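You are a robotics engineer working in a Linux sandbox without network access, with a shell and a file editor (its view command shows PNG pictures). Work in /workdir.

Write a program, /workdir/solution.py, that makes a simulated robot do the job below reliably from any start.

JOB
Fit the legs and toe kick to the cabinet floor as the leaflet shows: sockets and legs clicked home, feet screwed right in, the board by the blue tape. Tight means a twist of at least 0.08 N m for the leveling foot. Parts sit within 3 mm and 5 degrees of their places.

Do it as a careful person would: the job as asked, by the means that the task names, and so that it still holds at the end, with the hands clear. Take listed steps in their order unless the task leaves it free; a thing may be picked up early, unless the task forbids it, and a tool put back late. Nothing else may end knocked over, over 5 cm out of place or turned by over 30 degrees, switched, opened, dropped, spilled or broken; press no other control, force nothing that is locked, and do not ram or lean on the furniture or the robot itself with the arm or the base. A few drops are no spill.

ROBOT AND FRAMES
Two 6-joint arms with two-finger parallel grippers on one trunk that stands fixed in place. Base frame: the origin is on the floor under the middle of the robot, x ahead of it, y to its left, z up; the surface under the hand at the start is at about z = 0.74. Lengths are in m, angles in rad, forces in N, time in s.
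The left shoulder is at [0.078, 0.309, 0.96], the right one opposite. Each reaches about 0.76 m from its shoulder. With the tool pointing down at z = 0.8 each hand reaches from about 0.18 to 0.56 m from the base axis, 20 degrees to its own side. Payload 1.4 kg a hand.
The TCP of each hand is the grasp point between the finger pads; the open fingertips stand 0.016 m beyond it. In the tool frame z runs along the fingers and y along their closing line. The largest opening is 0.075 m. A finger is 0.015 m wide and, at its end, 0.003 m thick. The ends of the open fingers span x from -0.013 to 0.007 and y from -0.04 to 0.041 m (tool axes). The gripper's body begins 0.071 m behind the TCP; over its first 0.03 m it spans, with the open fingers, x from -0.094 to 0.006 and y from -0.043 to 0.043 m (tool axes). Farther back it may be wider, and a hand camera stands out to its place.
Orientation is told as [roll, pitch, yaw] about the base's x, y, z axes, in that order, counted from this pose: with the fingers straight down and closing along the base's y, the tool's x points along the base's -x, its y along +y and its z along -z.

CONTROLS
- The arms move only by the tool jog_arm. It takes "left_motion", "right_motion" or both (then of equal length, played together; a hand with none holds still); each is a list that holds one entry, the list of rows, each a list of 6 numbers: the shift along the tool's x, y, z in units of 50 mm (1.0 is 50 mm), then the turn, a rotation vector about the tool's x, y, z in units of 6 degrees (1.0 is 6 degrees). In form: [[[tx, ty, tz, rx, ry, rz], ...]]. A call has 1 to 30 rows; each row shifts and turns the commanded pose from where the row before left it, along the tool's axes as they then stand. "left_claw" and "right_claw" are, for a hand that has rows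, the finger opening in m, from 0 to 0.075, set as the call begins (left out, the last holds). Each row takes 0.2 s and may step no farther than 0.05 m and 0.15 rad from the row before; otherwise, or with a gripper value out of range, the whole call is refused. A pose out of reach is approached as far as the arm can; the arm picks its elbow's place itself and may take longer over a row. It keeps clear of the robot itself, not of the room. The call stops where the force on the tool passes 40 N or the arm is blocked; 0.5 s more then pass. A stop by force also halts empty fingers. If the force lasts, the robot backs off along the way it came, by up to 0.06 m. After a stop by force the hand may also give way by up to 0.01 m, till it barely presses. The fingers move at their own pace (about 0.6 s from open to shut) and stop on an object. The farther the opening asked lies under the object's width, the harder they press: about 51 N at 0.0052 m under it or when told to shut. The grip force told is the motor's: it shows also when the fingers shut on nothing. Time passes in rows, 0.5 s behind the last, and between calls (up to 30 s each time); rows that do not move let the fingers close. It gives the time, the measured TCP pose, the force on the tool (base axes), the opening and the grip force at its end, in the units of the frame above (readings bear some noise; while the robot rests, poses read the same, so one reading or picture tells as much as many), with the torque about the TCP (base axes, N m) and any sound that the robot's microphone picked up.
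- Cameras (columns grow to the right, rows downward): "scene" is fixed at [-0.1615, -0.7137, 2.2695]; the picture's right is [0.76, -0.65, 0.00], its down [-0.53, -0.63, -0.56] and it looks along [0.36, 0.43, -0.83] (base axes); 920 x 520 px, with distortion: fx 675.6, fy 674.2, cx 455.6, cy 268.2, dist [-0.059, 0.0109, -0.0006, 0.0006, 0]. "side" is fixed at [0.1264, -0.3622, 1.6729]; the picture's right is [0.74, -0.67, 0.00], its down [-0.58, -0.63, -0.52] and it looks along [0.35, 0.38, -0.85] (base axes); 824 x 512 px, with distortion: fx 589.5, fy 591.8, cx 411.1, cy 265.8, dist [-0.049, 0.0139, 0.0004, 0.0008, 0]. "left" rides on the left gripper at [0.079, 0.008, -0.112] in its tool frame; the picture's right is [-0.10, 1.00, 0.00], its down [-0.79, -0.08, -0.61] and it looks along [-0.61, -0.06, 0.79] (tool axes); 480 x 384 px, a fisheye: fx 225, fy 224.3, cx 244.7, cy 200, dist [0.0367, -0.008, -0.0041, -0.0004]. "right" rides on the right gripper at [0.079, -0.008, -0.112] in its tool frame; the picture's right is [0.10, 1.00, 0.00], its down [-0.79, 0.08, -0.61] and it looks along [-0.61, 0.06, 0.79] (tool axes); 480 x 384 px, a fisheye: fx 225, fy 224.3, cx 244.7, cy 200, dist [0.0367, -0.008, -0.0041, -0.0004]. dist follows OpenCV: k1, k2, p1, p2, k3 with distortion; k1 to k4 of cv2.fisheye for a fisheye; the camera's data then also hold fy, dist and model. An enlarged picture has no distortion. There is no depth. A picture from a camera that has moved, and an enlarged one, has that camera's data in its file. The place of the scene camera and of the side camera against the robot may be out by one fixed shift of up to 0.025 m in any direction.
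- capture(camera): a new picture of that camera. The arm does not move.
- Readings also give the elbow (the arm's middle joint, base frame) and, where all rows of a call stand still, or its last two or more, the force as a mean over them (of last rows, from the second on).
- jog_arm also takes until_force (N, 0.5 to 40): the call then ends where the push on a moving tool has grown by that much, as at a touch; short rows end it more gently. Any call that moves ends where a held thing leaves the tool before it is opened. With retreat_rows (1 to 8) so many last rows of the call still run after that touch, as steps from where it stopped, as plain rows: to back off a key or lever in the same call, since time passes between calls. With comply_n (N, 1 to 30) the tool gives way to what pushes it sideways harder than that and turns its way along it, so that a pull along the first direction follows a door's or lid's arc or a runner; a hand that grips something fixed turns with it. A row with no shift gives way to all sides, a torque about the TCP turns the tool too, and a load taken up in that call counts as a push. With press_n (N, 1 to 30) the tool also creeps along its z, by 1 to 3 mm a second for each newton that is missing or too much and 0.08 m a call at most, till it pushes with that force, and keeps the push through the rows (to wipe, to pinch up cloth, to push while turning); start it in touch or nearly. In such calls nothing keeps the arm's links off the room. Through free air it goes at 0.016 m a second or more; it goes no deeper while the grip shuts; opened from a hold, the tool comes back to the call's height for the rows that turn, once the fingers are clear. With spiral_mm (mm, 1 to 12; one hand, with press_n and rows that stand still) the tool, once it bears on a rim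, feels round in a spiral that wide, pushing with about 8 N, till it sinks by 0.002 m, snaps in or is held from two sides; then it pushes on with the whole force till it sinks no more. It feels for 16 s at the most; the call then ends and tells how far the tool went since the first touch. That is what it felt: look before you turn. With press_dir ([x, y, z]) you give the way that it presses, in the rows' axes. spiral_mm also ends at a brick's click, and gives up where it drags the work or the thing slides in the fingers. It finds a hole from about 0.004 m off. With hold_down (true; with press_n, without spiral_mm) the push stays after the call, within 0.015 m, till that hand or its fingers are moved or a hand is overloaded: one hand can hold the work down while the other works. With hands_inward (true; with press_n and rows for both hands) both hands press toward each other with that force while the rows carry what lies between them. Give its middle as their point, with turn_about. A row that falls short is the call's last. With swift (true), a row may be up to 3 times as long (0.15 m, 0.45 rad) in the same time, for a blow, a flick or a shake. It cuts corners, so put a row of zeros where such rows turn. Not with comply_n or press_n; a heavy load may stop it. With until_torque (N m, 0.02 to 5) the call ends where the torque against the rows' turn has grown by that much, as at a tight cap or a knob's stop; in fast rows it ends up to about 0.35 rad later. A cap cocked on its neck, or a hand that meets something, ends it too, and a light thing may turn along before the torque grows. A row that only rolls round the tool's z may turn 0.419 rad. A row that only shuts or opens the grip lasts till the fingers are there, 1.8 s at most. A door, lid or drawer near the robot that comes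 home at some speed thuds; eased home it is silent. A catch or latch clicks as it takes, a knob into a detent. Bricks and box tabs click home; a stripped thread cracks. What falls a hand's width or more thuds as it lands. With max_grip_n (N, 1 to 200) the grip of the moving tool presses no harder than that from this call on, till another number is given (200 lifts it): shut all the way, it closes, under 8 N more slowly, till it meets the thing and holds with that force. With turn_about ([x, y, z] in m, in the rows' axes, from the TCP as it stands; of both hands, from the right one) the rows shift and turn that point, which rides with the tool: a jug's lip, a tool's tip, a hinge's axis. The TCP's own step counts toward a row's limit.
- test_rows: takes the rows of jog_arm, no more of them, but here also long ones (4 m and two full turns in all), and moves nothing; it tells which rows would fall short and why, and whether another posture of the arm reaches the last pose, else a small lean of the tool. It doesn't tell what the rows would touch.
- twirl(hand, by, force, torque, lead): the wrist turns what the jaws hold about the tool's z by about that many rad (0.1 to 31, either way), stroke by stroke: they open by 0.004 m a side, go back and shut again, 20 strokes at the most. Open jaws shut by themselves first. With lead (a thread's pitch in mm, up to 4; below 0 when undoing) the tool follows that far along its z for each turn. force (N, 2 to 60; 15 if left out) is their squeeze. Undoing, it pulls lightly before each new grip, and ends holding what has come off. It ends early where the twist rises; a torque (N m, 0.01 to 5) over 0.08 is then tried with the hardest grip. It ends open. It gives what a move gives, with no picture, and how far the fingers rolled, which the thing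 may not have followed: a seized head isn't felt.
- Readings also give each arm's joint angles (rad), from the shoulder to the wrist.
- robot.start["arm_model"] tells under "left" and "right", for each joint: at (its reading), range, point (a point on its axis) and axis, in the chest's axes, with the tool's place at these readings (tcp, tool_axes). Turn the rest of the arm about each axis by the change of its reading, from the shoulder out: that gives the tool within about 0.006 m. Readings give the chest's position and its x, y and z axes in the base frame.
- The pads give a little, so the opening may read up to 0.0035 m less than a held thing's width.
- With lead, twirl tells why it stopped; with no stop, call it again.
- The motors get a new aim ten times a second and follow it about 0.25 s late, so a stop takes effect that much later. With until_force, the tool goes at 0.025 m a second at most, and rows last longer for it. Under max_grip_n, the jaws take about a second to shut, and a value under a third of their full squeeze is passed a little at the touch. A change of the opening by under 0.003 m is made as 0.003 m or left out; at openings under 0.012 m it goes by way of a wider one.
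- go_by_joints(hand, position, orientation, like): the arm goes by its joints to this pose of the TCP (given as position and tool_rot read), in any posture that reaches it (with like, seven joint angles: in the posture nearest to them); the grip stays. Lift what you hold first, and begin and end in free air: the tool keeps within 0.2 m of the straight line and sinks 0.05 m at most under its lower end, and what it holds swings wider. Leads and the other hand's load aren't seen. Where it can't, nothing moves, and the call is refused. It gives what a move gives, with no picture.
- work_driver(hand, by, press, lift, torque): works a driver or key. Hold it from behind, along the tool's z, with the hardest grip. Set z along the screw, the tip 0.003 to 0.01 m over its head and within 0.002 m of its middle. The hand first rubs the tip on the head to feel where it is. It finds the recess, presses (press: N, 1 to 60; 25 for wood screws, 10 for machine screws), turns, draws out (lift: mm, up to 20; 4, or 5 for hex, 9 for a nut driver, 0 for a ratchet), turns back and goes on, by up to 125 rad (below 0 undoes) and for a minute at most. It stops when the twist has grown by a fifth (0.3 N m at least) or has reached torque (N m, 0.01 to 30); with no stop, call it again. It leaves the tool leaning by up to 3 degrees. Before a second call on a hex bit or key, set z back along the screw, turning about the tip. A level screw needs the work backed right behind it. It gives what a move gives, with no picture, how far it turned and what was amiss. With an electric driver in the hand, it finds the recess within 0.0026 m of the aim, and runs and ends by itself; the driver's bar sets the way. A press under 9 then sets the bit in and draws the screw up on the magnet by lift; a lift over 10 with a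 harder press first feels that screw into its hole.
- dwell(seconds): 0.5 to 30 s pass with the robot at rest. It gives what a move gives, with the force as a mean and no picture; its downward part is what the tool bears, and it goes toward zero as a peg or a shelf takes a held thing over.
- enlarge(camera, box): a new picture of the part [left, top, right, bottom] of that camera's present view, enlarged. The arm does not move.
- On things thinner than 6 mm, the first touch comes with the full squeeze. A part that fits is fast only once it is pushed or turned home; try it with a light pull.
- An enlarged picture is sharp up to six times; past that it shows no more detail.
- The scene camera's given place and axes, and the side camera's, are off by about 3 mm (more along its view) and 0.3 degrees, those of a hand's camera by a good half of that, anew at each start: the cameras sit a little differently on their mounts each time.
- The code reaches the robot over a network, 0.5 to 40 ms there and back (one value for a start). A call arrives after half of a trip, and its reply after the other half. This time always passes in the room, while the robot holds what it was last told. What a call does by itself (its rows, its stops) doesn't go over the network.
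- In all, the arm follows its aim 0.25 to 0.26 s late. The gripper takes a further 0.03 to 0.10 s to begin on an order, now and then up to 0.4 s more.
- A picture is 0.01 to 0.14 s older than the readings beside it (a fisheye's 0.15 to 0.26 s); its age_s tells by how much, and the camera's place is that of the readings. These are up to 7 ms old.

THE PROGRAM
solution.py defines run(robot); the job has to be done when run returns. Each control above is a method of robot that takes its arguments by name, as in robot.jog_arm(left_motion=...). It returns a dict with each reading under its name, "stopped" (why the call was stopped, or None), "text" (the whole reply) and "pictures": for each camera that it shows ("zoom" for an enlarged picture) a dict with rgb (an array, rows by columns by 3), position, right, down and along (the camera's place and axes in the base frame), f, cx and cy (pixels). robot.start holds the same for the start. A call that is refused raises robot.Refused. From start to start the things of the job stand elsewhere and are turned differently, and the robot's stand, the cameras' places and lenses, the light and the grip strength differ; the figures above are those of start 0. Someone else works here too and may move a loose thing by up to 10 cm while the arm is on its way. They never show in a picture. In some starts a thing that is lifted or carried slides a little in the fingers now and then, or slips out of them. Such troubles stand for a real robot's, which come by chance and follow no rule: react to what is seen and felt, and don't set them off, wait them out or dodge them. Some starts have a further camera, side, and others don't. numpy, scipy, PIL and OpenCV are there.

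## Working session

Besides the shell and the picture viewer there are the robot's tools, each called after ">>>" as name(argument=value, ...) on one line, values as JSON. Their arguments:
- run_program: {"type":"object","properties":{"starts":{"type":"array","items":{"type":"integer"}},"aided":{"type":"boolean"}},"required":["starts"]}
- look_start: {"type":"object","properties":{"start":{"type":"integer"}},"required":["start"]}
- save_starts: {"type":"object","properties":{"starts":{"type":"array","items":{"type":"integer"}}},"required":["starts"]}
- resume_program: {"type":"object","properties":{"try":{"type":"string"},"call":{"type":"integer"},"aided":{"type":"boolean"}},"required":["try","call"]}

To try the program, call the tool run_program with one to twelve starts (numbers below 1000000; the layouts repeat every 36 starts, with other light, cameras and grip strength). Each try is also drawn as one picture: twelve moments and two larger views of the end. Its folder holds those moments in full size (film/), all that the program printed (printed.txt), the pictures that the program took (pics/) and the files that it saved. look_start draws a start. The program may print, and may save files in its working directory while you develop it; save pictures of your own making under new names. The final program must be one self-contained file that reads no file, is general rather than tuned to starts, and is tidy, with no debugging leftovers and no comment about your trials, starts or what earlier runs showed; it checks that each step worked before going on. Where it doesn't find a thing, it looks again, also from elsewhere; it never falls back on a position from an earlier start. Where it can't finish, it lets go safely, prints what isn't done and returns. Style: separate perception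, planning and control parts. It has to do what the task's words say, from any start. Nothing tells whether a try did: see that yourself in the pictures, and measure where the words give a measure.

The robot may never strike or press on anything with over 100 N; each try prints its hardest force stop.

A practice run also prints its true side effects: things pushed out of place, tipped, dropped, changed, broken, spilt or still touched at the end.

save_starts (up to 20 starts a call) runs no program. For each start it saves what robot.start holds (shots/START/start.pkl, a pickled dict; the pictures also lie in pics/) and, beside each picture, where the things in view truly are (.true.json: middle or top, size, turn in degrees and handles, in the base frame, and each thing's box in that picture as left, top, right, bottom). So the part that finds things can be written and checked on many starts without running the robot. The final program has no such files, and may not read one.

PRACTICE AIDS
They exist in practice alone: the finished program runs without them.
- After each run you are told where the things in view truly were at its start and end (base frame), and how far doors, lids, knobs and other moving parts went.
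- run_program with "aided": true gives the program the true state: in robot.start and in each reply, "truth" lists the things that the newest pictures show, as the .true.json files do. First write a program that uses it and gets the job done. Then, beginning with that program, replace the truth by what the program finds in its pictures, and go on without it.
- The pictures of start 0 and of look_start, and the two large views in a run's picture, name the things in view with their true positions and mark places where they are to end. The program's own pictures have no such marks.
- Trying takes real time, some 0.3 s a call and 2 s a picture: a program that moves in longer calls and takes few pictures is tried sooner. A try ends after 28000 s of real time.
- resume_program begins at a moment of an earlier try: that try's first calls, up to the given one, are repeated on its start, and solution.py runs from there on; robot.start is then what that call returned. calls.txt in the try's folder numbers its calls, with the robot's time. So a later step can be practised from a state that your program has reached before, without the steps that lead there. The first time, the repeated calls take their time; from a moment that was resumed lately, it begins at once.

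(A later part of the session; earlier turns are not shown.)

```bash
cd /workdir; cat src/e_job.py
```

```text
# How far off a board in the hand may be, in millimetres and degrees: as it is, and when it may have slid in the fingers.
HELD_BOARD, SHIFTED_BOARD = ((4, 4, 3), (2, 1.5, 1)), ((12, 6, 10), (4, 5, 2))


class Scout:
    """Moves the arms through free air and keeps the world model true with their cameras."""

    # Spots to look at, in the panel's frame, and the kinds of part that are laid out there.
    PART_SPOTS = [((-0.33, -0.04), (SOCKET, LEG)), ((-0.33, 0.18), (SOCKET, LEG)), ((0.35, -0.04), (FOOT, CLIP)), ((0.35, 0.18), (FOOT, CLIP))]
    # Looks that show an arm's errors: place along the panel, distance, and bearing, slant and roll in degrees.
    TRIAL_LOOKS = [(0.05, 0.42, 0, 30, 0), (0.1, 0.33, 35, 25, -35), (0.1, 0.33, -35, 25, 35), (0.12, 0.3, 0, 55, 0),
                   (0.1, 0.3, 20, 10, 70), (0.1, 0.3, -20, 10, -70), (0.14, 0.26, 0, 15, 0), (0.24, 0.3, 0, 35, 0)]

    def __init__(self, world, arms, planner):
        self.world, self.arms, self.planner = world, arms, planner

    def park(self, arm):
        if np.abs(arm.joints - PARKED).max() > 0.1:
            arm.travel(*self.planner.route(arm, PARKED, arm.width))

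    def go(self, arm, joints, claw=None, alone=True, exact=True):
        """Bring an arm to these joint angles, or near them; the other one first gets out of the way."""
        if self.world.panel:
            self.world.move_panel(level(self.world.panel.pose, PANEL_Z))
        for other in self.arms:
            if alone and other is not arm and not other.load:
                self.park(other)
        if not arm.travel(*self.planner.route(arm, joints, max(arm.width, claw or 0)), claw) and exact:
            raise Setback(f"the {arm.side} arm fell short of its goal")

    def look_at(self, point, distance, arms=None, alone=True, **wishes):
        """Bring the best placed free hand's camera to bear on a point; returns the arm and its view, or None twice."""
        choices = [(*self.planner.viewpoint(arm, point, distance, alone=alone, **wishes), arm) for arm in arms or self.arms if not arm.load]
        _, joints, arm = min(choices, key=lambda choice: choice[0])
        if joints is None:
            return None, None
        self.go(arm, joints, WIDEST, alone, exact=False)
        return arm, arm.view()

    def post_watcher(self, arm, point, distance, slant, hiders=(), across=False):
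        """Have the other hand's camera look along the panel, or across it, at a point where this arm works; returns that other arm."""
        watcher = next(other for other in self.arms if other is not arm)
        outward, (along, sight) = point - watcher.linkage.base, self.world.panel.pose[:3, :2].T
        sight = sight if across else along * np.sign(along @ (arm.linkage.base - watcher.linkage.base))
        hiders = [*hiders, *arm.body()] + [thing for thing in self.world.things() if thing.shape in (BOARD, LEAFLET, FOOT)]
        bearing = np.clip(wrap(np.arctan2(sight[1], sight[0]) - np.arctan2(outward[1], outward[0])), -60 * DEG, 60 * DEG)
        if not self.look_at(point, distance, [watcher], False, bearing=bearing, slant=slant, hiders=hiders)[1]:
            raise Setback(f"the {watcher.side} hand finds no place from which to watch")
        return watcher

    def on_panel(self, x, y, z=0.0):
        return apply(self.world.panel.pose, np.array([x, y, z]))

    # ---------------------------------------------------------------- the panel

    def find_panel(self):
        """Look over the table until the panel shows; returns the view and the sighting."""
        for slant, spot, arm in itertools.product((25, 40), [(0.42, 0.15), (0.42, -0.05), (0.42, 0.35)], self.arms):
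            view = None if arm.load else self.look_at(np.r_[spot, PANEL_Z], 0.5, [arm], slant=slant * DEG)[1]
            if view:
                sightings = [locate({view: []}, PANEL, guess, camera_doubt(view, place_of(guess), 15, 3) + doubt(8, 1.5))
                             for guess in guess_panel(view)]
                best = max(sightings, key=lambda sighting: sighting.match * sighting.in_view)
                if best.good(0.6 if self.world.fitted else 0.7, 0.45):
                    return view, best
        raise Setback("the cabinet floor is not to be seen")

    def learn_arms(self):
        """Find the panel, and learn from looks at it where each hand truly is."""
        looks = [self.find_panel()]
        panel = self.world.panel = Thing(PANEL, calibrate(looks[0][1].pose, looks))
        self.guard_leaflet(panel.pose @ shift(0, 0.16, 0))
        for arm in sorted(self.arms, key=lambda arm: arm.linkage is not looks[0][0].linkage):
            side = np.sign(apply(inverse(panel.pose), arm.linkage.base)[0])
            for along, distance, *angles in self.TRIAL_LOOKS:
                wishes = dict(zip(("bearing", "slant", "roll"), np.array(angles) * DEG))
                view = self.look_at(self.on_panel(side * along, 0), distance, [arm], **wishes)[1]
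                if view:
                    known = sum(seen.linkage is arm.linkage for seen, _ in looks)
                    unsure = camera_doubt(view, place_of(panel.pose), *((18, 4), (12, 2.5), (7, 1.5))[min(known, 2)])
                    sighting = locate({view: []}, PANEL, panel.pose, unsure)
                    if sighting.good(0.7, 0.3):
                        looks.append((view, sighting))
                        panel.pose = calibrate(panel.pose, looks)
            if sum(view.linkage is arm.linkage for view, _ in looks) < 3:
                raise Setback(f"the {arm.side} hand has too poor a view of the cabinet floor")

    def check_panel(self):
        """Look whether the panel has been moved, with the hands kept high."""
        with self.world.hands_over(0.12):
            arm, view = self.look_at(place_of(self.world.panel.pose), 0.42)
            if not view or not self.match_panel(arm, view):
                self.world.move_panel(self.find_panel()[1].pose)

    def in_the_way(self, arm, without=()):
        """The things that may hide something from an arm's camera."""
        for other in self.arms:
            if other.load:
                other.load.thing.pose = other.pose @ other.load.seat
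        things = self.world.things() + [other.load.thing for other in self.arms if other.load]
        things += [part for other in self.arms if other is not arm for part in other.body()]
        return [thing for thing in things if thing not in without and thing.shape not in (PANEL, RACK, LEAFLET)]

    def match_panel(self, arm, view):
        """Set the panel, with all that is fitted to it, where this view shows it; returns the sighting, or None."""
        guess, others = self.world.panel.pose, self.in_the_way(arm)
        for slide in (3, 14):
            unsure = camera_doubt(view, place_of(guess), 4, 0.8) + doubt((slide, slide, 0.1), (0.1, 0.1, slide / 4))
            sighting = locate({view: others}, PANEL, guess, unsure)
            if sighting.good(0.62, 0.08):
                self.world.move_panel(sighting.pose)
                return sighting
        return None

    def sight_panel(self, arm, view):
        sighting = self.match_panel(arm, view)
        if not sighting:
            raise Setback("the cabinet floor is not where it was")
        return sighting

    # ---------------------------------------------------------------- the board and the leaflet

    def guard_leaflet(self, board_pose):
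        """Keep the hands out of all the room behind the board in which the leaflet may stand."""
        self.world.fixtures = [thing for thing in self.world.fixtures if thing.shape is not LEAFLET] + [
            Thing(LEAFLET, level(board_pose, TABLE_Z) @ shift(x, 0.045, 0) @ LEAFLET_LEAN) for x in (-0.1, 0.1)]

    def find_board(self, touched=False):
        """Look for the board behind the panel. One that has been touched may be on the panel too, or stand askew."""
        self.world.loose = [thing for thing in self.world.loose if thing.shape is not BOARD]
        spots = [(x, y, TABLE_Z - PANEL_Z) for x, y in itertools.product((0, -0.08, 0.08), (0.2, 0.16, 0.25, 0.3))]
        spots += [(0, 0.116, HOME_HEIGHT[BOARD]), (0, 0, 0)] * touched
        for distance, slant in ((0.42, 35), (0.5, 50), (0.35, 20)):
            arm, view = self.look_at(self.on_panel(0, 0.17), distance, slant=slant * DEG)
            if view and self.match_panel(arm, view):
                panel, others, best = self.world.panel.pose, self.in_the_way(arm), None
                unsure = doubt((25, 18, 8), (5, 2, 5), panel) if touched else doubt((25, 18, 1), (0.7, 0.3, 5), panel)
                for spot in spots:
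                    sighting = locate_board({view: others}, panel @ shift(*spot), unsure)
                    if sighting.good(best.match if best else 0.62, 0.25):
                        best = sighting
                    if best and best.match > 0.85:
                        break
                if best:
                    self.world.move_panel(level(panel, PANEL_Z))
                    board = Thing(BOARD, self.world.panel.pose @ inverse(panel) @ best.pose)
                    self.world.loose.append(board)
                    if touched:
                        self.gauge_board(board, [self.watch_board(arm), arm], doubt((5, 8, 6), (4, 2, 2), panel))
                    return board
        raise Setback("the board is not to be seen")

    def find_leaflet(self, board):
        frame = level(board.pose, TABLE_Z)
        self.guard_leaflet(frame)
        view = self.look_at(apply(frame, np.array([0, 0.14, 0.15])), 0.55, slant=65 * DEG)[1]
        if view:
            unsure = doubt((18, 15, 2), (1.5, 0.4, 4), frame)
            best = max((locate({view: [board]}, LEAFLET, frame @ shift(x, 0.06, 0) @ LEAFLET_LEAN, unsure) for x in np.arange(-0.16, 0.17, 0.04)),
                       key=lambda sighting: sighting.match * sighting.in_view ** 0.3)
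            if best.good(0.55, 0.25):
                self.world.fixtures = [thing for thing in self.world.fixtures if thing.shape is not LEAFLET] + [Thing(LEAFLET, best.pose)]

    # ---------------------------------------------------------------- the small parts

    def survey(self):
        """Find everything that is laid out on the table."""
        self.world.loose = []
        self.find_leaflet(self.find_board())
        for spot, shapes in self.PART_SPOTS:
            self.look_over(self.on_panel(*spot), shapes)
        rack = find_rack(self.world.panel, self.world.at_hand(SOCKET))
        if rack is not None:
            self.world.fixtures += [Thing(RACK, rack), Thing(RACK, rack @ shift(RACK_SPAN, 0, 0))]
        self.find_missing()
        self.world.ground = TABLE_Z

    def missing(self):
        held = [arm.load.thing.shape for arm in self.arms if arm.load]
        return [shape for shape in (SOCKET, LEG, FOOT, CLIP) if self.world.missing(shape) > held.count(shape)]

    def find_missing(self, rounds=2):
        """Look for parts that are not accounted for: where one was last seen, then everywhere, and again from other sides."""
        near, self.world.last_seen = self.world.last_seen, None
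        spots = [self.on_panel(x, y) for (x, y), _ in self.PART_SPOTS] + [self.on_panel(x, y) for x in (-0.12, 0.12) for y in (-0.04, 0.18)]
        if near is not None:
            spots = [np.r_[near[:2], PANEL_Z]] + sorted(spots, key=lambda spot: np.linalg.norm(spot - near))
        with self.world.hands_over(0.08):
            for attempt, spot in itertools.product(range(rounds), spots):
                if self.missing():
                    bearing, slant = self.planner.random.uniform((-50, -10), (50, 45)) if attempt else (0, 22)
                    self.look_over(spot, self.missing(), bearing=bearing * DEG, slant=slant * DEG)

    def look_into(self, shape, hole):
        """See whether a part that was lost over its place stands in it."""
        home, near = self.world.home(shape, hole), self.world.last_seen
        if not self.world.missing(shape) or near is not None and np.linalg.norm((near - place_of(home))[:2]) > 60 * MM:
            return
        arm, view = self.look_at(apply(home, shape.middle), 0.3, slant=45 * DEG)
        if view:
            self.sight_panel(arm, view)
            guess, others = self.world.home(shape, hole) @ shift(0, 0, 6 * MM), self.in_the_way(arm)
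            zoom = arm.view(apply(guess, shape.middle), shape.radius + 30 * MM)
            sighting = locate({zoom: others}, shape, guess, doubt((1.5, 1.5, 5), (3, 3, 12)))
            if sighting.good(0.7, 0.25) and has_colour(zoom, shape, sighting.pose, others):
                self.world.loose.append(Thing(shape, sighting.pose))

    def look_over(self, spot, shapes, **wishes):
        """Enlarge each blot of the right colour round a spot, and note the parts that are found."""
        arm, view = self.look_at(spot, 0.36, **wishes)
        for group in ((SOCKET, LEG), (FOOT,), (CLIP,)) if view else ():
            tried = []
            while len(tried) < 12 and set(group) & set(shapes) & set(self.missing()):
                others = self.in_the_way(arm)
                known = others + [thing for thing in self.world.fixtures if thing.shape is LEAFLET and CLIP not in group]
                seeds = [seed for seed in blobs(view, group[0], spot, 0.25, known)
                         if self.on_table(seed) and all(np.linalg.norm(seed - old) > 18 * MM for old in tried)]
                if not seeds:
                    break
                tried.append(seeds[0])
                support = self.world.support(seeds[0])
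                seed = view.on_plane(view.project(seeds[0]), support + 22 * MM)
                zoom = arm.view(seed, 0.085)
                thing = identify(zoom, group, seed, support, others)
                if thing and thing.shape in self.missing() and all(np.linalg.norm(thing.middle - other.middle) > 25 * MM for other in others):
                    self.world.loose.append(thing)
                    if not thing.ends_known:
                        tell_ends(zoom, thing, others)

    def on_table(self, point):
        x, y, _ = apply(inverse(self.world.panel.pose), point)
        return -0.56 < x < 0.62 and -0.26 < y < 0.44

    def sight(self, arm, thing, again=False):
        """Measure a loose thing anew, with less doubt if that is done again. If it is gone, strike it off."""
        shape, others, millimetres = thing.shape, self.in_the_way(arm, [thing]), 2.0 if again else 4.0
        view = arm.view(thing.middle, shape.radius + 25 * MM)
        unsure = camera_doubt(view, thing.middle, millimetres, 0.6) + doubt((millimetres, millimetres, 0.5), (0.6, 0.6, millimetres))
        sighting = locate({view: others}, shape, thing.pose, unsure)
        if sighting.match < 0.7 and (not again or sighting.match < 0.5):
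            other = identify(view, [shape], thing.middle, self.world.support(thing.middle), others, sighting.match + 0.15)
            if other:
                thing.pose, thing.ends_known = other.pose, other.ends_known
                raise Setback(f"a {shape.name} lies otherwise than it seemed")
        strayed = np.linalg.norm(apply(sighting.pose, shape.middle) - thing.middle) > 12 * MM
        if not sighting.good(0.65 if strayed else 0.5, 0.1) or strayed and not has_colour(view, shape, sighting.pose, others):
            self.world.lose(thing)
            raise Setback(f"a {shape.name} is not where it was")
        thing.pose = sighting.pose
        if not thing.ends_known:
            tell_ends(view, thing, others)

    def learn_ends(self, leg):
        """Look along a leg until it shows which of its ends is open."""
        axis = leg.pose[:3, 2]
        for aside, slant in itertools.product((0, 25, -25), (50, 35, 65)):
            if not leg.ends_known:
                arm = min(self.arms, key=lambda arm: np.linalg.norm(leg.middle - arm.linkage.base))
                bearing = wrap(2 * (np.arctan2(axis[1], axis[0]) - np.arctan2(*(leg.middle - arm.linkage.base)[1::-1]))) / 2
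                if self.look_at(leg.middle, 0.26, [arm], bearing=bearing + aside * DEG, slant=slant * DEG)[1]:
                    self.sight(arm, leg)

    # ---------------------------------------------------------------- the work in hand

    def sight_load(self, arm, margin, view=None):
        """Measure how the held part sits between the fingers; returns whether the view shows it.

        It keeps its seat unless another one fits the picture better by the margin.
        """
        load, shape = arm.load, arm.load.thing.shape
        others, guess = self.in_the_way(arm, [load.thing]), arm.pose @ load.seat
        view = view or arm.view(load.thing.middle, shape.radius + 15 * MM)

        def unsure(slide):
            spin = doubt(0.1, (0.1, 0.1, 4 * slide), guess)
            return doubt((2.5 * slide, min(1.5, 3 * slide), 2.5 * slide), (slide, 4 * slide, slide), arm.pose) + spin

        best = refine({view: others}, shape, guess, guess, unsure(0.12 if margin else 0.6))
        if margin:
            best.pose = guess
        for slide, lead in ((1, margin + 0.04), (3.5, max(margin, 0.25))):
            if best.match + best.detail + lead < 1.95:
                other = locate({view: others}, shape, guess, unsure(slide))
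                if other.match + other.detail > max(best.match + best.detail + lead, 1.25):
                    best = other
        if best.good(0.55, 0.08):
            load.seat, load.thing.pose = inverse(arm.pose) @ best.pose, best.pose
        return best.good(0.55, 0.08)

    def sight_fitted(self, arm, view, thing, lean=1.0, rise=0.3, spin=0.1):
        """Measure a fitted part, which may lean about its hole, stand high or be turned by so many degrees and millimetres."""
        unsure = pivot_doubt((thing.middle - place_of(self.world.panel.pose)) * UP, (1, 1, rise), (lean, lean, spin)) + doubt(0.5, 0.05)
        sighting = locate({view: self.in_the_way(arm, [thing])}, thing.shape, thing.pose, unsure)
        if sighting.good(0.5, 0.05):
            thing.pose = sighting.pose
        return sighting.good(0.5, 0.05)

    def gauge(self, arm, hole, lean):
        """Measure the held part and what is to take it, which may lean by so many degrees; returns the part's home."""
        shape = arm.load.thing.shape
        panel = self.sight_panel(arm, arm.view())
        home = self.world.home(shape, hole)
        top, bottom = apply(arm.load.thing.pose, 2 * shape.middle[2] * UP), apply(home, (DEPTH[shape] - 20 * MM) * UP)
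        zoom = arm.view((top + bottom) / 2, np.linalg.norm(top - bottom) / 2 + 35 * MM)
        self.sight_load(arm, 0.4, zoom)
        if shape is SOCKET:
            closer = refine({zoom: self.in_the_way(arm)}, PANEL, panel.pose, panel.pose, panel.covariance)
            if closer.good(0.6, 0):
                self.world.move_panel(closer.pose)
            return self.world.home(shape, hole)
        receiver = self.world.fitted[RECEIVER[shape], hole]
        receiver.pose = self.world.home(receiver.shape, hole)
        self.sight_fitted(arm, zoom, receiver, lean)
        home = home @ turn("z", CLIP_LEAD)
        return spun_like(receiver.pose @ shift(0, 0, HOME_HEIGHT[shape] - HOME_HEIGHT[receiver.shape]), home)

    def height_of_fitted(self, arm, shape, hole, rise=3.0):
        """Measure a part in its place; returns how far it stands over its home, or None if it is not seen there."""
        thing = self.world.fitted[shape, hole]
        self.sight_panel(arm, arm.view())
        before = thing.pose
        if not self.sight_fitted(arm, arm.view(thing.middle, shape.radius + 25 * MM), thing, 1.2, rise, 3.0):
            return None
        if shape.round:
            thing.pose = spun_like(thing.pose, before)
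        return apply(inverse(self.world.home(shape, hole)), thing.middle)[2] - shape.middle[2]

    def check_clicked(self):
        """After a pop, look which of the parts that were clicked in has come out."""
        for arm in self.arms:
            arm.pops = 0
        for hole in HOLES:
            shape = next((shape for shape in (LEG, SOCKET) if (shape, hole) in self.world.fitted), None)
            arm = shape and (FOOT, hole) not in self.world.fitted and self.look_at(self.world.fitted[shape, hole].middle, 0.3, slant=45 * DEG)[0]
            if arm:
                height = self.height_of_fitted(arm, shape, hole)
                if height is None or height > 2.5 * MM:
                    self.world.unfit(shape, hole)

    def clip_turn(self, watcher, hole):
        """The clockwise angle that takes a fitted clip to its home; None if its channel is hidden."""
        self.sight_panel(watcher, watcher.view())
        clip, home = self.world.fitted[CLIP, hole], self.world.home(CLIP, hole)
        zoom = watcher.view(apply(home, CLIP.middle), 75 * MM)
        pose = find_channel(zoom, home, self.in_the_way(watcher, [clip]))
        if pose is None:
            return None
        clip.pose = pose
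        self.sight_fitted(watcher, zoom, clip, lean=0.3, spin=4)
        return yaw_of(inverse(home) @ clip.pose)

    def gauge_board(self, board, eyes, unsure):
        """Measure the board against the panel with these arms' cameras; returns how well the first of them made it out, or 0.

        The pose that the last of them sees is noted.
        """
        local, seen = inverse(self.world.panel.pose) @ board.pose, []
        for eye in eyes:
            view = eye.view(self.on_panel(0, 0.06, 0.03), 0.27) if eye is not eyes[-1] else eye.view()
            self.sight_panel(eye, view)
            sighting = locate_board({view: self.in_the_way(eye, [board])}, self.world.panel.pose @ local, unsure)
            seen.append(sighting.match * sighting.good(0.6, 0.05))
            if all(seen):
                local, unsure = inverse(self.world.panel.pose) @ sighting.pose, sighting.covariance + doubt(0.4, 0.1)
        board.pose = self.world.panel.pose @ local
        return seen[0]

    def gauge_left_board(self, board, eyes):
        """Measure the board that has been let go in its channels; returns the twist by which it is off its home, or None."""
        middle, best = shift(*BOARD.middle), (0.0, None)
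        for lean in (2, 9):
            home = self.world.home(BOARD, None)
            board.pose = home @ shift(0, 0.5 * MM, 0) @ turn("x", -lean * DEG)
            match = self.gauge_board(board, eyes, pivot_doubt(BOARD.middle, (2.5, 0.8, 0.7), (3, 0.2, 0.2), home))
            if match > best[0]:
                best = match, inverse(self.world.home(BOARD, None)) @ board.pose
            if match > 0.88:
                break
        if not best[0]:
            return None
        board.pose = self.world.home(BOARD, None) @ best[1]
        return twist_between(middle, best[1] @ middle)

    def inspect_board(self, board):
        """Bring both cameras to bear on the board in its channels, and measure it."""
        arm = self.look_at(self.on_panel(0, 0.09, 0.04), 0.3, slant=30 * DEG)[0]
        return arm and self.gauge_left_board(board, [self.watch_board(arm), arm])

    def watch_board(self, arm, face=False):
        """Have the other hand's camera watch the board from its end, or else look at its face; returns that other arm."""
        return self.post_watcher(arm, self.on_panel(0, 0.11, 0.04 + 0.07 * face), 0.5, 55 * DEG, across=face)

    def gauge_held_board(self, arm, watcher, unsure=HELD_BOARD):
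        """Measure the held board with the other hand's camera and then with the holding hand's own; returns its home."""
        load, board = arm.load, arm.load.thing
        self.sight_panel(arm, arm.view())
        board.pose = arm.pose @ load.seat
        if not self.gauge_board(board, [watcher, arm], doubt(*unsure, board.pose)):
            raise Setback("the board in the hand can't be made out")
        load.seat = inverse(arm.pose) @ board.pose
        return self.world.home(BOARD, None)
```

```bash
cd /workdir; cat src/f_fit.py
```

```text
DIP = 7 * MM  # fine moves end with this much of a descent
FULL_TURN = 2 * np.pi * THREAD_LENGTH / THREAD_PITCH  # takes a foot to the end of its thread
FREE_RUN, SURELY_TIGHT = FULL_TURN - 45 * DEG, FULL_TURN + 90 * DEG
TIGHT = 0.08  # N m
BOARD_WEIGHT = 3.0
WRIST_STIFFNESS = 180.0  # N/m, against a push from the side on the fingers
RUNNING_PUSH, TIGHTENING_PUSH = 5.0, 13.0  # these raise the friction of the socket, against which a foot is turned


class Fitter:
    """The hands' skills. Each checks its result and raises Setback if that is amiss."""

    def __init__(self, world, planner, scout):
        self.world, self.planner, self.scout = world, planner, scout

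    # ---------------------------------------------------------------- taking and leaving

    def over(self, arm, tool, thing):
        """The tool's pose, raised until the fingertips clear the top of the thing."""
        top = apply(thing.pose, thing.shape.corners)[:, 2].max()
        return self.planner.above(arm, tool, max(HOVER, top + 28 * MM - tool[2, 3]))

    def close_in(self, arm, thing, grasp, opening, measure):
        """Bring the open fingers round a thing, measuring it anew on the way. They stay over whatever their tips touch."""
        planned, raised = thing.middle, 0.0
        self.scout.go(arm, arm.linkage.read_joints(self.over(arm, thing.pose @ grasp, thing)), opening)
        for count in range(7):
            measure(count > 0)
            goal = shift(0, 0, raised) @ thing.pose @ grasp
            if np.linalg.norm(thing.middle - planned) > 25 * MM or arm.linkage.slack(arm.linkage.read_joints(goal)) < -0.05:
                raise Setback(f"the {thing.shape.name} is not where the hand can take it")
            if np.linalg.norm(place_of(goal) - place_of(arm.pose)) < (1.5 + 0.3 * count) * MM:
                break
            stopped = arm.steer(goal, 6 * MM, DIP, until_force=10)
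            short = arm.pose[2, 3] - goal[2, 3]
            if stopped or short > 2.5 * MM and arm.read_pose[2, 3] - arm.aim[2, 3] > 4.5 * MM:
                raised += max(short, 0) + 1 * MM
                if raised > 7.5 * MM:
                    raise Setback(f"something is in the fingers' way to the {thing.shape.name}")
        arm.tare()

    def seize(self, move):
        """Close the fingers on a loose thing; returns the opening with which they came."""
        arm, thing = move.arm, move.thing
        opening = self.planner.roomy_costs(arm, (thing.pose @ move.grasp)[None], move.width, HOVER, [thing])[1][0]
        self.close_in(arm, thing, move.grasp, opening, lambda again: self.scout.sight(arm, thing, again))
        arm.grip()
        self.world.loose.remove(thing)
        arm.load = Load(thing, inverse(arm.pose) @ thing.pose, move.width)
        arm.load.seat[1, 3] -= apply(arm.load.seat, thing.shape.middle)[1]
        return opening

    def take(self, move):
        arm, thing, opening = move.arm, move.thing, self.seize(move)
        if not arm.holds(move.width) or arm.steer(self.planner.above(arm, arm.pose, HOVER), 8 * MM, until_force=14):
            self.world.lose(thing)
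            self.let_go(arm, opening)
            raise Setback(f"the {thing.shape.name} did not come up with the hand")
        self.check_hold(arm)
        if not self.scout.sight_load(arm, 0.0):
            raise Setback(f"the {thing.shape.name} in the hand can't be made out")
        aside = np.clip(apply(arm.load.seat, thing.shape.middle)[1], -2 * MM, 2 * MM)
        arm.linkage.errors[12] -= aside / 2
        arm.load.seat[1, 3] -= aside / 2

    @staticmethod
    def check_hold(arm):
        if not arm.holds(arm.load.width):
            raise Setback(f"the {arm.load.thing.shape.name} slipped out of the hand")

    def let_go(self, arm, opening):
        """Open the fingers and lift them clear of what they held."""
        thing = arm.load.thing
        arm.relax()
        thing.pose, arm.load = arm.pose @ arm.load.seat, None
        arm.play([], claw=opening, rest=4)
        arm.steer(self.over(arm, arm.pose, thing), step=8 * MM)

    def carry(self, arm, goal, rise, pressed=False):
        """Bring the load over its goal; returns the goal as spun for the arm, and the opening to let go with."""
        goal, opening = self.planner.spin_for(arm, goal, rise, pressed)
        self.scout.go(arm, arm.linkage.read_joints(shift(0, 0, rise) @ goal @ inverse(arm.load.seat)))
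        self.check_hold(arm)
        return goal, opening

    def set_down(self, arm, goal):
        """Stand or lay the load on the panel."""
        thing = arm.load.thing
        goal, opening = self.carry(arm, goal, 22 * MM)
        seen_level = inverse(self.world.panel.pose)
        goal = self.scout.sight_panel(arm, arm.view()).pose @ seen_level @ goal
        if thing.shape is not BOARD:
            self.scout.sight_load(arm, 0.2)
        goal = spun_like(goal, thing.pose) if thing.shape.round else goal
        for height in (9 * MM, 5 * MM):
            arm.steer(shift(0, 0, height) @ goal @ inverse(arm.load.seat), 6 * MM, DIP)
        arm.tare()
        arm.steer(shift(0, 0, -2.5 * MM) @ goal @ inverse(arm.load.seat), step=1.5 * MM, until_force=3.5)
        self.let_go(arm, opening)
        self.world.loose.append(thing)
        if thing.shape is not BOARD:
            self.scout.sight(arm, thing)

    def back_off(self, arm):
        """Lift a hand out from among the parts."""
        arm.relax()
        if self.planner.clearance(arm, arm.joints[None], arm.width, load=arm.load)[0] < 15 * MM:
            if not arm.load and 5 * MM < arm.width < 60 * MM:
                arm.play([], claw=arm.width + 12 * MM, rest=4)
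            arm.steer(self.planner.above(arm, arm.pose, 45 * MM), step=6 * MM, until_force=20)

    def put_aside(self, arm):
        """Set the load down wherever the hand can."""
        self.set_down(arm, self.planner.resting_place(arm))

    def lower_and_let_go(self, arm):
        """As a last resort, lower the load straight down until it rests on something, and leave it there."""
        arm.tare()
        bottom = apply(arm.pose @ arm.load.seat, arm.load.thing.shape.corners)[:, 2].min()
        arm.steer(shift(0, 0, TABLE_Z - bottom) @ arm.pose, step=2 * MM, until_force=4)
        self.let_go(arm, opening_for(arm.load.width))

    def drag(self, thing, arm, tool, draw, push, measure):
        """Hook a thing with the shut fingertips and draw it along under a push."""
        hook = inverse(thing.pose) @ tool
        self.scout.go(arm, arm.linkage.read_joints(self.planner.above(arm, tool, 25 * MM)), 0.0)
        for height in (14 * MM, 9 * MM):
            measure()
            arm.steer(self.planner.above(arm, thing.pose @ hook, height), step=6 * MM, until_force=8)
        arm.tare()
        arm.steer(thing.pose @ hook, step=1.5 * MM, until_force=3)
        shares = np.linspace(0, 1, 12)[:, None]
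        arm.bear(shift(*(shares * draw).T) @ arm.pose, np.minimum(4 * shares, 1) * push, FINGERTIP, [arm.lag] * len(shares), until_force=22)
        arm.relax()
        arm.steer(self.planner.above(arm, shift(*-6 * MM * unit(draw)) @ arm.pose, 40 * MM), step=6 * MM)

    def rake(self, thing, arm, tool, draw):
        """Draw a part nearer that is too far to grasp."""
        self.drag(thing, arm, shift(0, 0, -4 * MM) @ tool, draw, 1.5 * unit(draw) - 2 * UP, lambda: self.scout.sight(arm, thing))
        thing.pose = shift(*draw) @ thing.pose
        self.world.lose(thing)

    def pull_panel(self, arm, tool, draw):
        """Draw the panel a little nearer by its far edge."""
        panel = self.world.panel
        self.drag(panel, arm, tool, draw + 7 * MM * unit(draw), 6 * unit(draw) - 2.5 * UP, lambda: self.scout.sight_panel(arm, arm.view()))
        self.world.move_panel(shift(*draw) @ panel.pose)
        self.scout.check_panel()

    # ---------------------------------------------------------------- putting parts in

    def line_up(self, arm, gauge):
        """Steer the load to just over the mouth of its place, as the gauge shows it; returns its home."""
        load, shape = arm.load, arm.load.thing.shape
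        for count in range(10):
            self.check_hold(arm)
            home = gauge()
            home = spun_like(home, load.thing.pose) if shape.round else home
            misses = apply(inverse(home) @ load.thing.pose, TIPS.get(shape, np.zeros((1, 3))))
            misses[:, :2] -= TIPS.get(shape, np.zeros((1, 3)))[:, :2]
            gap, aside = misses[:, 2].min() - DEPTH[shape], np.linalg.norm(misses[:, :2], axis=1).max()
            askew = np.linalg.norm(rotation_vector(load.thing.pose @ inverse(home)))
            near = (0.45 + 0.2 * count + 0.8 * (shape is BOARD)) * MM
            if count and gap < 8 * MM and aside < near and askew < (1.2 + 0.2 * count) * DEG:
                break
            if askew > 5 * DEG and np.isinf(self.planner.pose_costs(arm, (home @ inverse(load.seat))[None], load.width, 0, reserve=0)[0]):
                raise Setback(f"the {shape.name} has shifted in the hand")
            wanted = home @ shift(0, 0, DEPTH[shape] + (4.5 if count else 6.5) * MM)
            if askew < 0.7 * DEG and shape is not BOARD:
                wanted[:3, :3] = load.thing.pose[:3, :3]
            arm.steer(wanted @ inverse(load.seat), 4 * MM, DIP, until_force=9)
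        return home

    def slide_in(self, arm, gauge, rest=0.0):
        """Slide the load into the mouth of its place and on toward its rest height.

        Returns the plunge and its depth at which the load is to rest, or None twice if the load does not enter.
        """
        load, shape = arm.load, arm.load.thing.shape
        for _ in range(2):
            home = self.line_up(arm, gauge)
            height = apply(inverse(home) @ load.thing.pose, TIPS.get(shape, np.zeros((1, 3))))[:, 2].mean()
            plunge, mouth = Plunge(arm, place_of(load.seat) * (shape is not BOARD), -home[:3, 2]), height - DEPTH[shape]
            plunge.go(mouth + 8 * MM)
            if plunge.depth < mouth + 5 * MM:
                plunge.wiggle(5, 2.5 * MM)
                plunge.go(mouth + 9 * MM)
            self.check_hold(arm)
            if plunge.depth > mouth + 5 * MM:
                plunge.go(height - rest + 1 * MM, until_force=7)
                return plunge, height - rest
            plunge.go(mouth - 9 * MM)
        return None, None

    @staticmethod
    def press_home(plunge, force, done):
        """Press until done; in between, let the hand give way to whatever wedges the load."""
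        for attempt in range(3):
            if not done():
                if attempt:
                    plunge.arm.relax()
                    plunge.start = shift(*-plunge.depth * plunge.down) @ plunge.arm.pose
                    plunge.wiggle(min(force, 12), 1.5 * MM)
                plunge.press(force + 3 * attempt, done)

    def present(self, arm, hole):
        """Bring the load over its place and see how it now sits in the hand; returns the opening to let go with.

        A leg is measured on the way, over the bare panel, for its end is lost against a dark socket.
        """
        shape = arm.load.thing.shape
        home, rise = self.world.home(shape, hole), DEPTH[shape] + 18 * MM
        if shape is LEG:
            inward = 70 * MM * unit((place_of(self.world.panel.pose) - place_of(home)) * [1, 1, 0])
            goal = self.planner.spin_for(arm, home, rise, True)[0]
            joints = arm.linkage.read_joints(shift(*inward + rise * UP) @ goal @ inverse(arm.load.seat))
            if arm.linkage.slack(joints) > SLACK / 2:
                self.scout.go(arm, joints)
                self.check_hold(arm)
                self.scout.sight_load(arm, 0.18)
        opening = self.carry(arm, home, rise, shape in CLICKING)[1]
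        if shape is not LEG:
            self.scout.sight_load(arm, 0.22)
        return opening

    def insert(self, arm, hole, lean):
        """Slide the load into its place and press it home; what takes it may lean by so many degrees."""
        shape, clicks = arm.load.thing.shape, arm.clicks
        rest = THREAD_LENGTH if shape is FOOT else 0.0
        for _ in range(2):
            opening = self.present(arm, hole)
            plunge, bottom = self.slide_in(arm, lambda: self.scout.gauge(arm, hole, lean), rest)
            if plunge:
                break
        else:
            raise Setback(f"the {shape.name} would not go into its place")
        if shape in CLICKING:
            self.press_home(plunge, 32, lambda: arm.clicks > clicks)
        else:
            plunge.press(5)
            self.press_home(plunge, 7, lambda: plunge.depth > bottom - 2 * MM)
        unheard = shape in CLICKING and arm.clicks <= clicks
        self.leave(arm, hole, opening, rest, -np.inf if unheard else 3.5 * MM, arm.clicks > clicks)

    def press_again(self, move, hole):
        """Grip a part that stands in its place without having clicked, and press it home."""
        arm, opening = move.arm, self.seize(move)
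        self.check_hold(arm)
        clicks = arm.clicks
        self.press_home(Plunge(arm, place_of(arm.load.seat)), 32, lambda: arm.clicks > clicks)
        self.leave(arm, hole, opening, 0.0, (3.5 if arm.clicks > clicks else 1.5) * MM, arm.clicks > clicks)

    def leave(self, arm, hole, opening, rest, tolerance, clicked):
        """Let go of a part in its place, and see that it stands within the tolerance of its rest height."""
        thing, shape, home = arm.load.thing, arm.load.thing.shape, clicked
        self.let_go(arm, opening)
        thing.pose = self.world.home(shape, hole) @ shift(0, 0, rest)
        self.world.fitted[shape, hole] = thing
        try:
            height = self.scout.height_of_fitted(arm, shape, hole, rise=2.5 if clicked else 5)
            home = clicked if height is None else height < rest + tolerance
        finally:
            if not home:
                self.world.unfit(shape, hole)
        if not home:
            raise Setback(f"the {shape.name} did not go right home")

    # ---------------------------------------------------------------- the board

    def follow_panel(self, arm, board):
        """From above the board shows poorly, so a hand finds its way to it by the panel."""
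        local = inverse(self.world.panel.pose) @ board.pose
        self.scout.match_panel(arm, arm.view())
        board.pose = self.world.panel.pose @ local

    def draw_board(self, board, squeeze):
        """Lift the board out of its stand between the fingertips of both hands, and stand it on the table nearer to the panel."""
        touches = {arm: self.planner.end_touch(arm, board) for arm in self.scout.arms}
        for arm, (touch, way) in touches.items():
            self.scout.go(arm, arm.linkage.read_joints(shift(0, 0, 25 * MM) @ board.pose @ shift(*-14 * MM * way) @ touch), 0.0, alone=False)
            for back in (11 * MM, 6 * MM, 6 * MM):
                self.follow_panel(arm, board)
                arm.steer(board.pose @ shift(*-back * way) @ touch, 5 * MM, DIP, until_force=8)
        clamp, gap = Clamp({arm: board.pose[:3, :3] @ way for arm, (_, way) in touches.items()}), 6 * MM
        here, rise, draw = np.zeros(3), 32 * MM * UP, self.planner.board_shift(board)
        try:
            clamp.go(here, gap, 3)
            for offset, lift in ((here, 0), (rise, BOARD_WEIGHT / 2), (rise + draw, BOARD_WEIGHT / 2), (draw - 2 * MM * UP, -0.5)):
                clamp.go(offset, gap, squeeze, lift)
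                if clamp.closure > 2 * gap + 35 * MM:
                    raise Setback("the fingertips slid off the board's ends")
            board.pose = shift(*draw) @ board.pose
        finally:
            clamp.go(clamp.state[:3], gap, 0)
            clamp.go(clamp.state[:3], -12 * MM, 0)
            for arm in touches:
                arm.steer(self.planner.above(arm, arm.pose, 40 * MM), step=8 * MM)

    def take_board(self, move, pinch):
        """Pinch the board lightly, so that it swings into line with the fingers, and only then grip it hard and lift it.

        Returns False if its stand keeps it from swinging.
        """
        arm, board = move.arm, move.thing
        self.close_in(arm, board, pinch, BOARD_OPENING, lambda again: self.follow_panel(arm, board))
        arm.grip(25)
        if arm.width > move.width + 1.5 * MM:
            arm.play([], claw=BOARD_OPENING, rest=4)
            arm.steer(self.over(arm, arm.pose, board), step=8 * MM)
            return False
        self.world.loose.remove(board)
        arm.load = Load(board, inverse(move.grasp), move.width)
        arm.grip()
        arm.steer(self.planner.above(arm, arm.pose, 36 * MM), step=3 * MM)
        self.check_hold(arm)
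        if abs(move.grasp[0, 3]) > 20 * MM:  # off its middle, the board may have tipped in the fingers
            self.scout.gauge_held_board(arm, self.scout.watch_board(arm), SHIFTED_BOARD)
        return True

    def insert_board(self, arm):
        """Slide the board down into both channels; it arrives with its foot swung away from the legs."""
        arrival = self.planner.board_lean(arm) @ shift(0, 9 * MM, 0) @ turn("x", 7 * DEG)
        self.carry(arm, self.world.home(BOARD, None) @ arrival, DEPTH[BOARD] + 25 * MM)
        self.scout.gauge_held_board(arm, self.scout.watch_board(arm, face=True), SHIFTED_BOARD)
        lean, nudge, watcher = self.planner.board_lean(arm), Nudge(arm), self.scout.watch_board(arm)
        plunge, bottom = self.slide_in(arm, lambda: self.scout.gauge_held_board(arm, watcher) @ lean)
        if not plunge:
            raise Setback("the board would not go into the clips")
        plunge.press(8)
        if plunge.depth < bottom - 4 * MM:
            self.press_home(plunge, 14, lambda: plunge.depth > bottom - 4 * MM)
        arm.relax()
        self.leave_board(nudge, watcher)

    def stand_board(self, nudge, watcher, along):
        """Stand the board on the floors of its channels, so far along from their middle.

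        A clip has play on its socket, and tips over under the board unless its ring has been drawn out against the socket.
        """
        arm = nudge.arm
        arm.steer(shift(0, 0, 3 * MM) @ arm.pose, step=2 * MM)
        home = self.scout.gauge_held_board(arm, watcher)
        _, aside, height = apply(inverse(home) @ arm.load.thing.pose, TIPS[BOARD]).T
        if np.abs(aside).max() > 6 * MM or height.max() > 10 * MM:
            raise Setback("the board is not in its channels")
        outward, home = home[:3, 1], home @ shift(along, 0, 0) @ turn("x", -1 * DEG)
        nudge.to(home @ shift(0, 0, 2.5 * MM))
        for height, down in ((2.5, 0), (1, 0), (-1, 6)):
            nudge.to(home @ shift(0, 1.6 * MM, height * MM), 2.5 * outward - down * UP)
        nudge.rest(-BOARD_WEIGHT * UP)

    def square_clips(self, touches, push):
        """Stroke the clips' rings down onto their flanges while pushing them out against their sockets."""
        places = {}
        for (arm, hole), touch in touches.items():
            over = self.world.home(CLIP, hole) @ shift(0, -15 * MM, 12 * MM) @ touch
            self.scout.go(arm, arm.linkage.read_joints(over), 0.0, alone=len(touches) == 1)
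            for back in (8 * MM, 5 * MM):
                self.scout.sight_panel(arm, arm.view())
                arm.steer(self.world.home(CLIP, hole) @ shift(0, -back, 0) @ touch, 5 * MM, DIP)
            arm.tare()
            places[arm] = self.world.home(CLIP, hole) @ touch
        outward = self.world.panel.pose[:3, 1]
        for depths, down in (([0, 0], 0), (np.linspace(0, 5.6, 6), 0.5), (np.linspace(5.6, 8, 3), 0.5)):
            for arm, place in places.items():
                poses = shift(0, 0, -np.array(depths) * MM) @ place
                arm.bear(poses, [push * (outward - down * UP)] * len(poses), FINGERTIP, [arm.lag] * len(poses))
        for arm in places:
            poses = [shift(*-back * MM * outward - 1 * MM * UP) @ arm.pose for back in (3, 6, 10, 15)]
            arm.bear(poses, np.zeros((len(poses), 3)), FINGERTIP, [arm.lag] * len(poses))
        for arm in places:
            arm.steer(self.planner.above(arm, shift(*-8 * MM * outward) @ arm.pose, 20 * MM), step=6 * MM)

    def regrip_board(self, arm, load):
        arm.steer(self.world.home(BOARD, None) @ inverse(load.seat), step=2 * MM)
        arm.grip(18)
        arm.grip()
        self.world.loose.remove(load.thing)
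        arm.load = load
        self.check_hold(arm)

    def leave_board(self, nudge, watcher):
        """Stand the board in the middle of its channels and let go of it; grip it again for as long as it is off the middle."""
        arm, load, along = nudge.arm, nudge.arm.load, 0.0
        for count in range(5):
            if count:
                self.regrip_board(arm, load)
            self.stand_board(nudge, watcher, along)
            arm.play([], claw=LEAVING_OPENING, rest=10)
            arm.load = None
            self.world.loose.append(load.thing)
            miss = self.scout.gauge_left_board(load.thing, [watcher, arm])
            if miss is None or abs(miss[0]) < (1.0 + 0.2 * count) * MM:
                break
            along = np.clip(along - 0.6 * miss[0], -3 * MM, 3 * MM)
        arm.steer(self.over(arm, arm.pose, load.thing), step=6 * MM)
        self.right_board(load.thing, self.scout.gauge_left_board(load.thing, [watcher, arm]))

    def right_board(self, board, miss):
        """Square the clips under the board for as long as it leans in them."""
        for push in (3.0, 2.5, 4.0, None):
            if miss is None or abs(miss[0]) > 2.5 * MM or abs(miss[2]) > 6 * MM:
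                break
            if np.linalg.norm(miss[:3]) < 2.6 * MM and np.linalg.norm(miss[3:]) < 3.5 * DEG:
                self.world.loose.remove(board)
                self.world.fitted[BOARD, None] = board
                return
            for touches in self.planner.ring_touches() if push else ():
                self.square_clips(touches, push)
                miss = self.scout.inspect_board(board)
        raise Setback("the board does not stand straight in its clips")

    # ---------------------------------------------------------------- screwing

    def foot_height(self, arm, hole):
        height = self.scout.height_of_fitted(arm, FOOT, hole)
        if height is None:
            raise Setback("the foot to be screwed in can't be made out")
        return height

    def stroke(self, crank, hole, steps, push):
        def counted():
            for step in steps:
                self.world.turned[hole] += step
                yield step

        crank.stroke(counted(), push)

    def watch_crank(self, crank, hole):
        """Check that the open hand is still round the foot's home, and that the foot sinks as it should."""
        height = self.foot_height(crank.arm, hole)
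        if np.linalg.norm(crank.miss(self.world.home(FOOT, hole))[:2]) > 4 * MM:
            raise Setback("the hand has strayed from the foot")
        if abs(height - crank.height) > 3.2 * MM:
            self.world.turned[hole] = np.clip(FULL_TURN * (1 - (height - 1 * MM) / THREAD_LENGTH), 0, FREE_RUN)
            self.world.tight.discard(hole)
            raise Setback("the foot does not follow its thread")

    def screw(self, hole):
        """Screw a foot in until it is tight."""
        foot, turned = self.world.fitted[FOOT, hole], self.world.turned
        height = THREAD_LENGTH * max(1 - turned[hole] / FULL_TURN, 0)
        foot.pose = self.world.home(FOOT, hole) @ shift(0, 0, THREAD_LENGTH / 2)
        arm, grasp, sweep = self.planner.stroke(foot)
        foot.pose = self.world.home(FOOT, hole) @ shift(0, 0, height)
        self.close_in(arm, foot, grasp, opening_for(FOOT_WIDTH), lambda again: self.foot_height(arm, hole))
        crank = Crank(arm, self.world.home(FOOT, hole), grasp, sweep, height)
        crank.rehearse(lambda: self.scout.sight_panel(arm, arm.view()) and self.world.home(FOOT, hole))
        while turned[hole] < FREE_RUN - 1 * DEG:
            self.stroke(crank, hole, [min(sweep, FREE_RUN - turned[hole])], RUNNING_PUSH)
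            self.watch_crank(crank, hole)
        (self.tighten_with_clip if hole in CLIP_HOLES else self.tighten)(crank, hole)
        self.watch_crank(crank, hole)
        self.world.screwed.add(hole)
        arm.steer(self.over(arm, arm.pose, foot), 8 * MM)

    def tighten(self, crank, hole):
        """Turn a foot on past the end of its thread, where its leg turns along, and press harder until the twist is enough."""
        push = TIGHTENING_PUSH
        while hole not in self.world.tight:
            if push > 2 * TIGHTENING_PUSH:
                raise Setback("the foot does not come tight")
            self.stroke(crank, hole, np.array([0.8, 0.1, 0.1]) * crank.sweep, push)
            if self.world.turned[hole] > SURELY_TIGHT:
                push += 4
                if crank.added_twist > TIGHT:
                    self.world.tight.add(hole)

    def tighten_with_clip(self, crank, hole):
        """Turn a foot on in small steps until it is tight, while the other hand's camera watches the clip on its leg.

        A clip that is taken past its home is taken on round, for turning back would loosen the foot.
        """
        channel, span, world = apply(self.world.home(CLIP, hole), CLIP_CHANNEL.middle), 24 * DEG, self.world
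        seen = []  # the clip's turn, and the foot's

        def next_step():
            """How far to turn on; None if the clip is hidden where it matters."""
            yaw = self.scout.clip_turn(watcher, hole)
            if yaw is None:
                far = hole in world.tight and seen and seen[-1][0] % (2 * np.pi) + seen[-1][1] - world.turned[hole] > 2 * span
                return span if far else None
            seen.append((yaw, world.turned[hole]))
            yaws = np.array(seen)[:, 0]
            followed = wrap(np.median(yaws[:5]) - yaws[-2:])
            if followed.min() > 2.5 * DEG or crank.added_twist > TIGHT * (1.2 if followed[-1] > 1 * DEG else 1.8):
                world.tight.add(hole)
            if hole not in world.tight:
                return (0.2 if followed[-1] > 2.5 * DEG else 1.5 if followed[-1] > 1 * DEG else 3.2) * DEG
            left = yaw % (2 * np.pi)
            return 0.0 if abs(yaw) < 4.5 * DEG else max(left - 14 * DEG, 0.7 * left)

        def steps():
            room = span
            while room > 1 * DEG and (step := next_step()):
                yield min(room, step)
                room -= step

        for first in np.array([0, 0.5, 1, 0.25, 0.75]) * (crank.sweep - span):
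            crank.swing(first + span)
            swept = crank.arm.body()
            crank.swing(first)
            watcher = self.scout.post_watcher(crank.arm, channel, 0.38, 50 * DEG, swept)
            for _ in range(25):
                step = next_step()
                if step == 0:
                    return
                if step is None:
                    break
                self.stroke(crank, hole, steps(), TIGHTENING_PUSH)
        raise Setback("the clip does not come round to its place")
```

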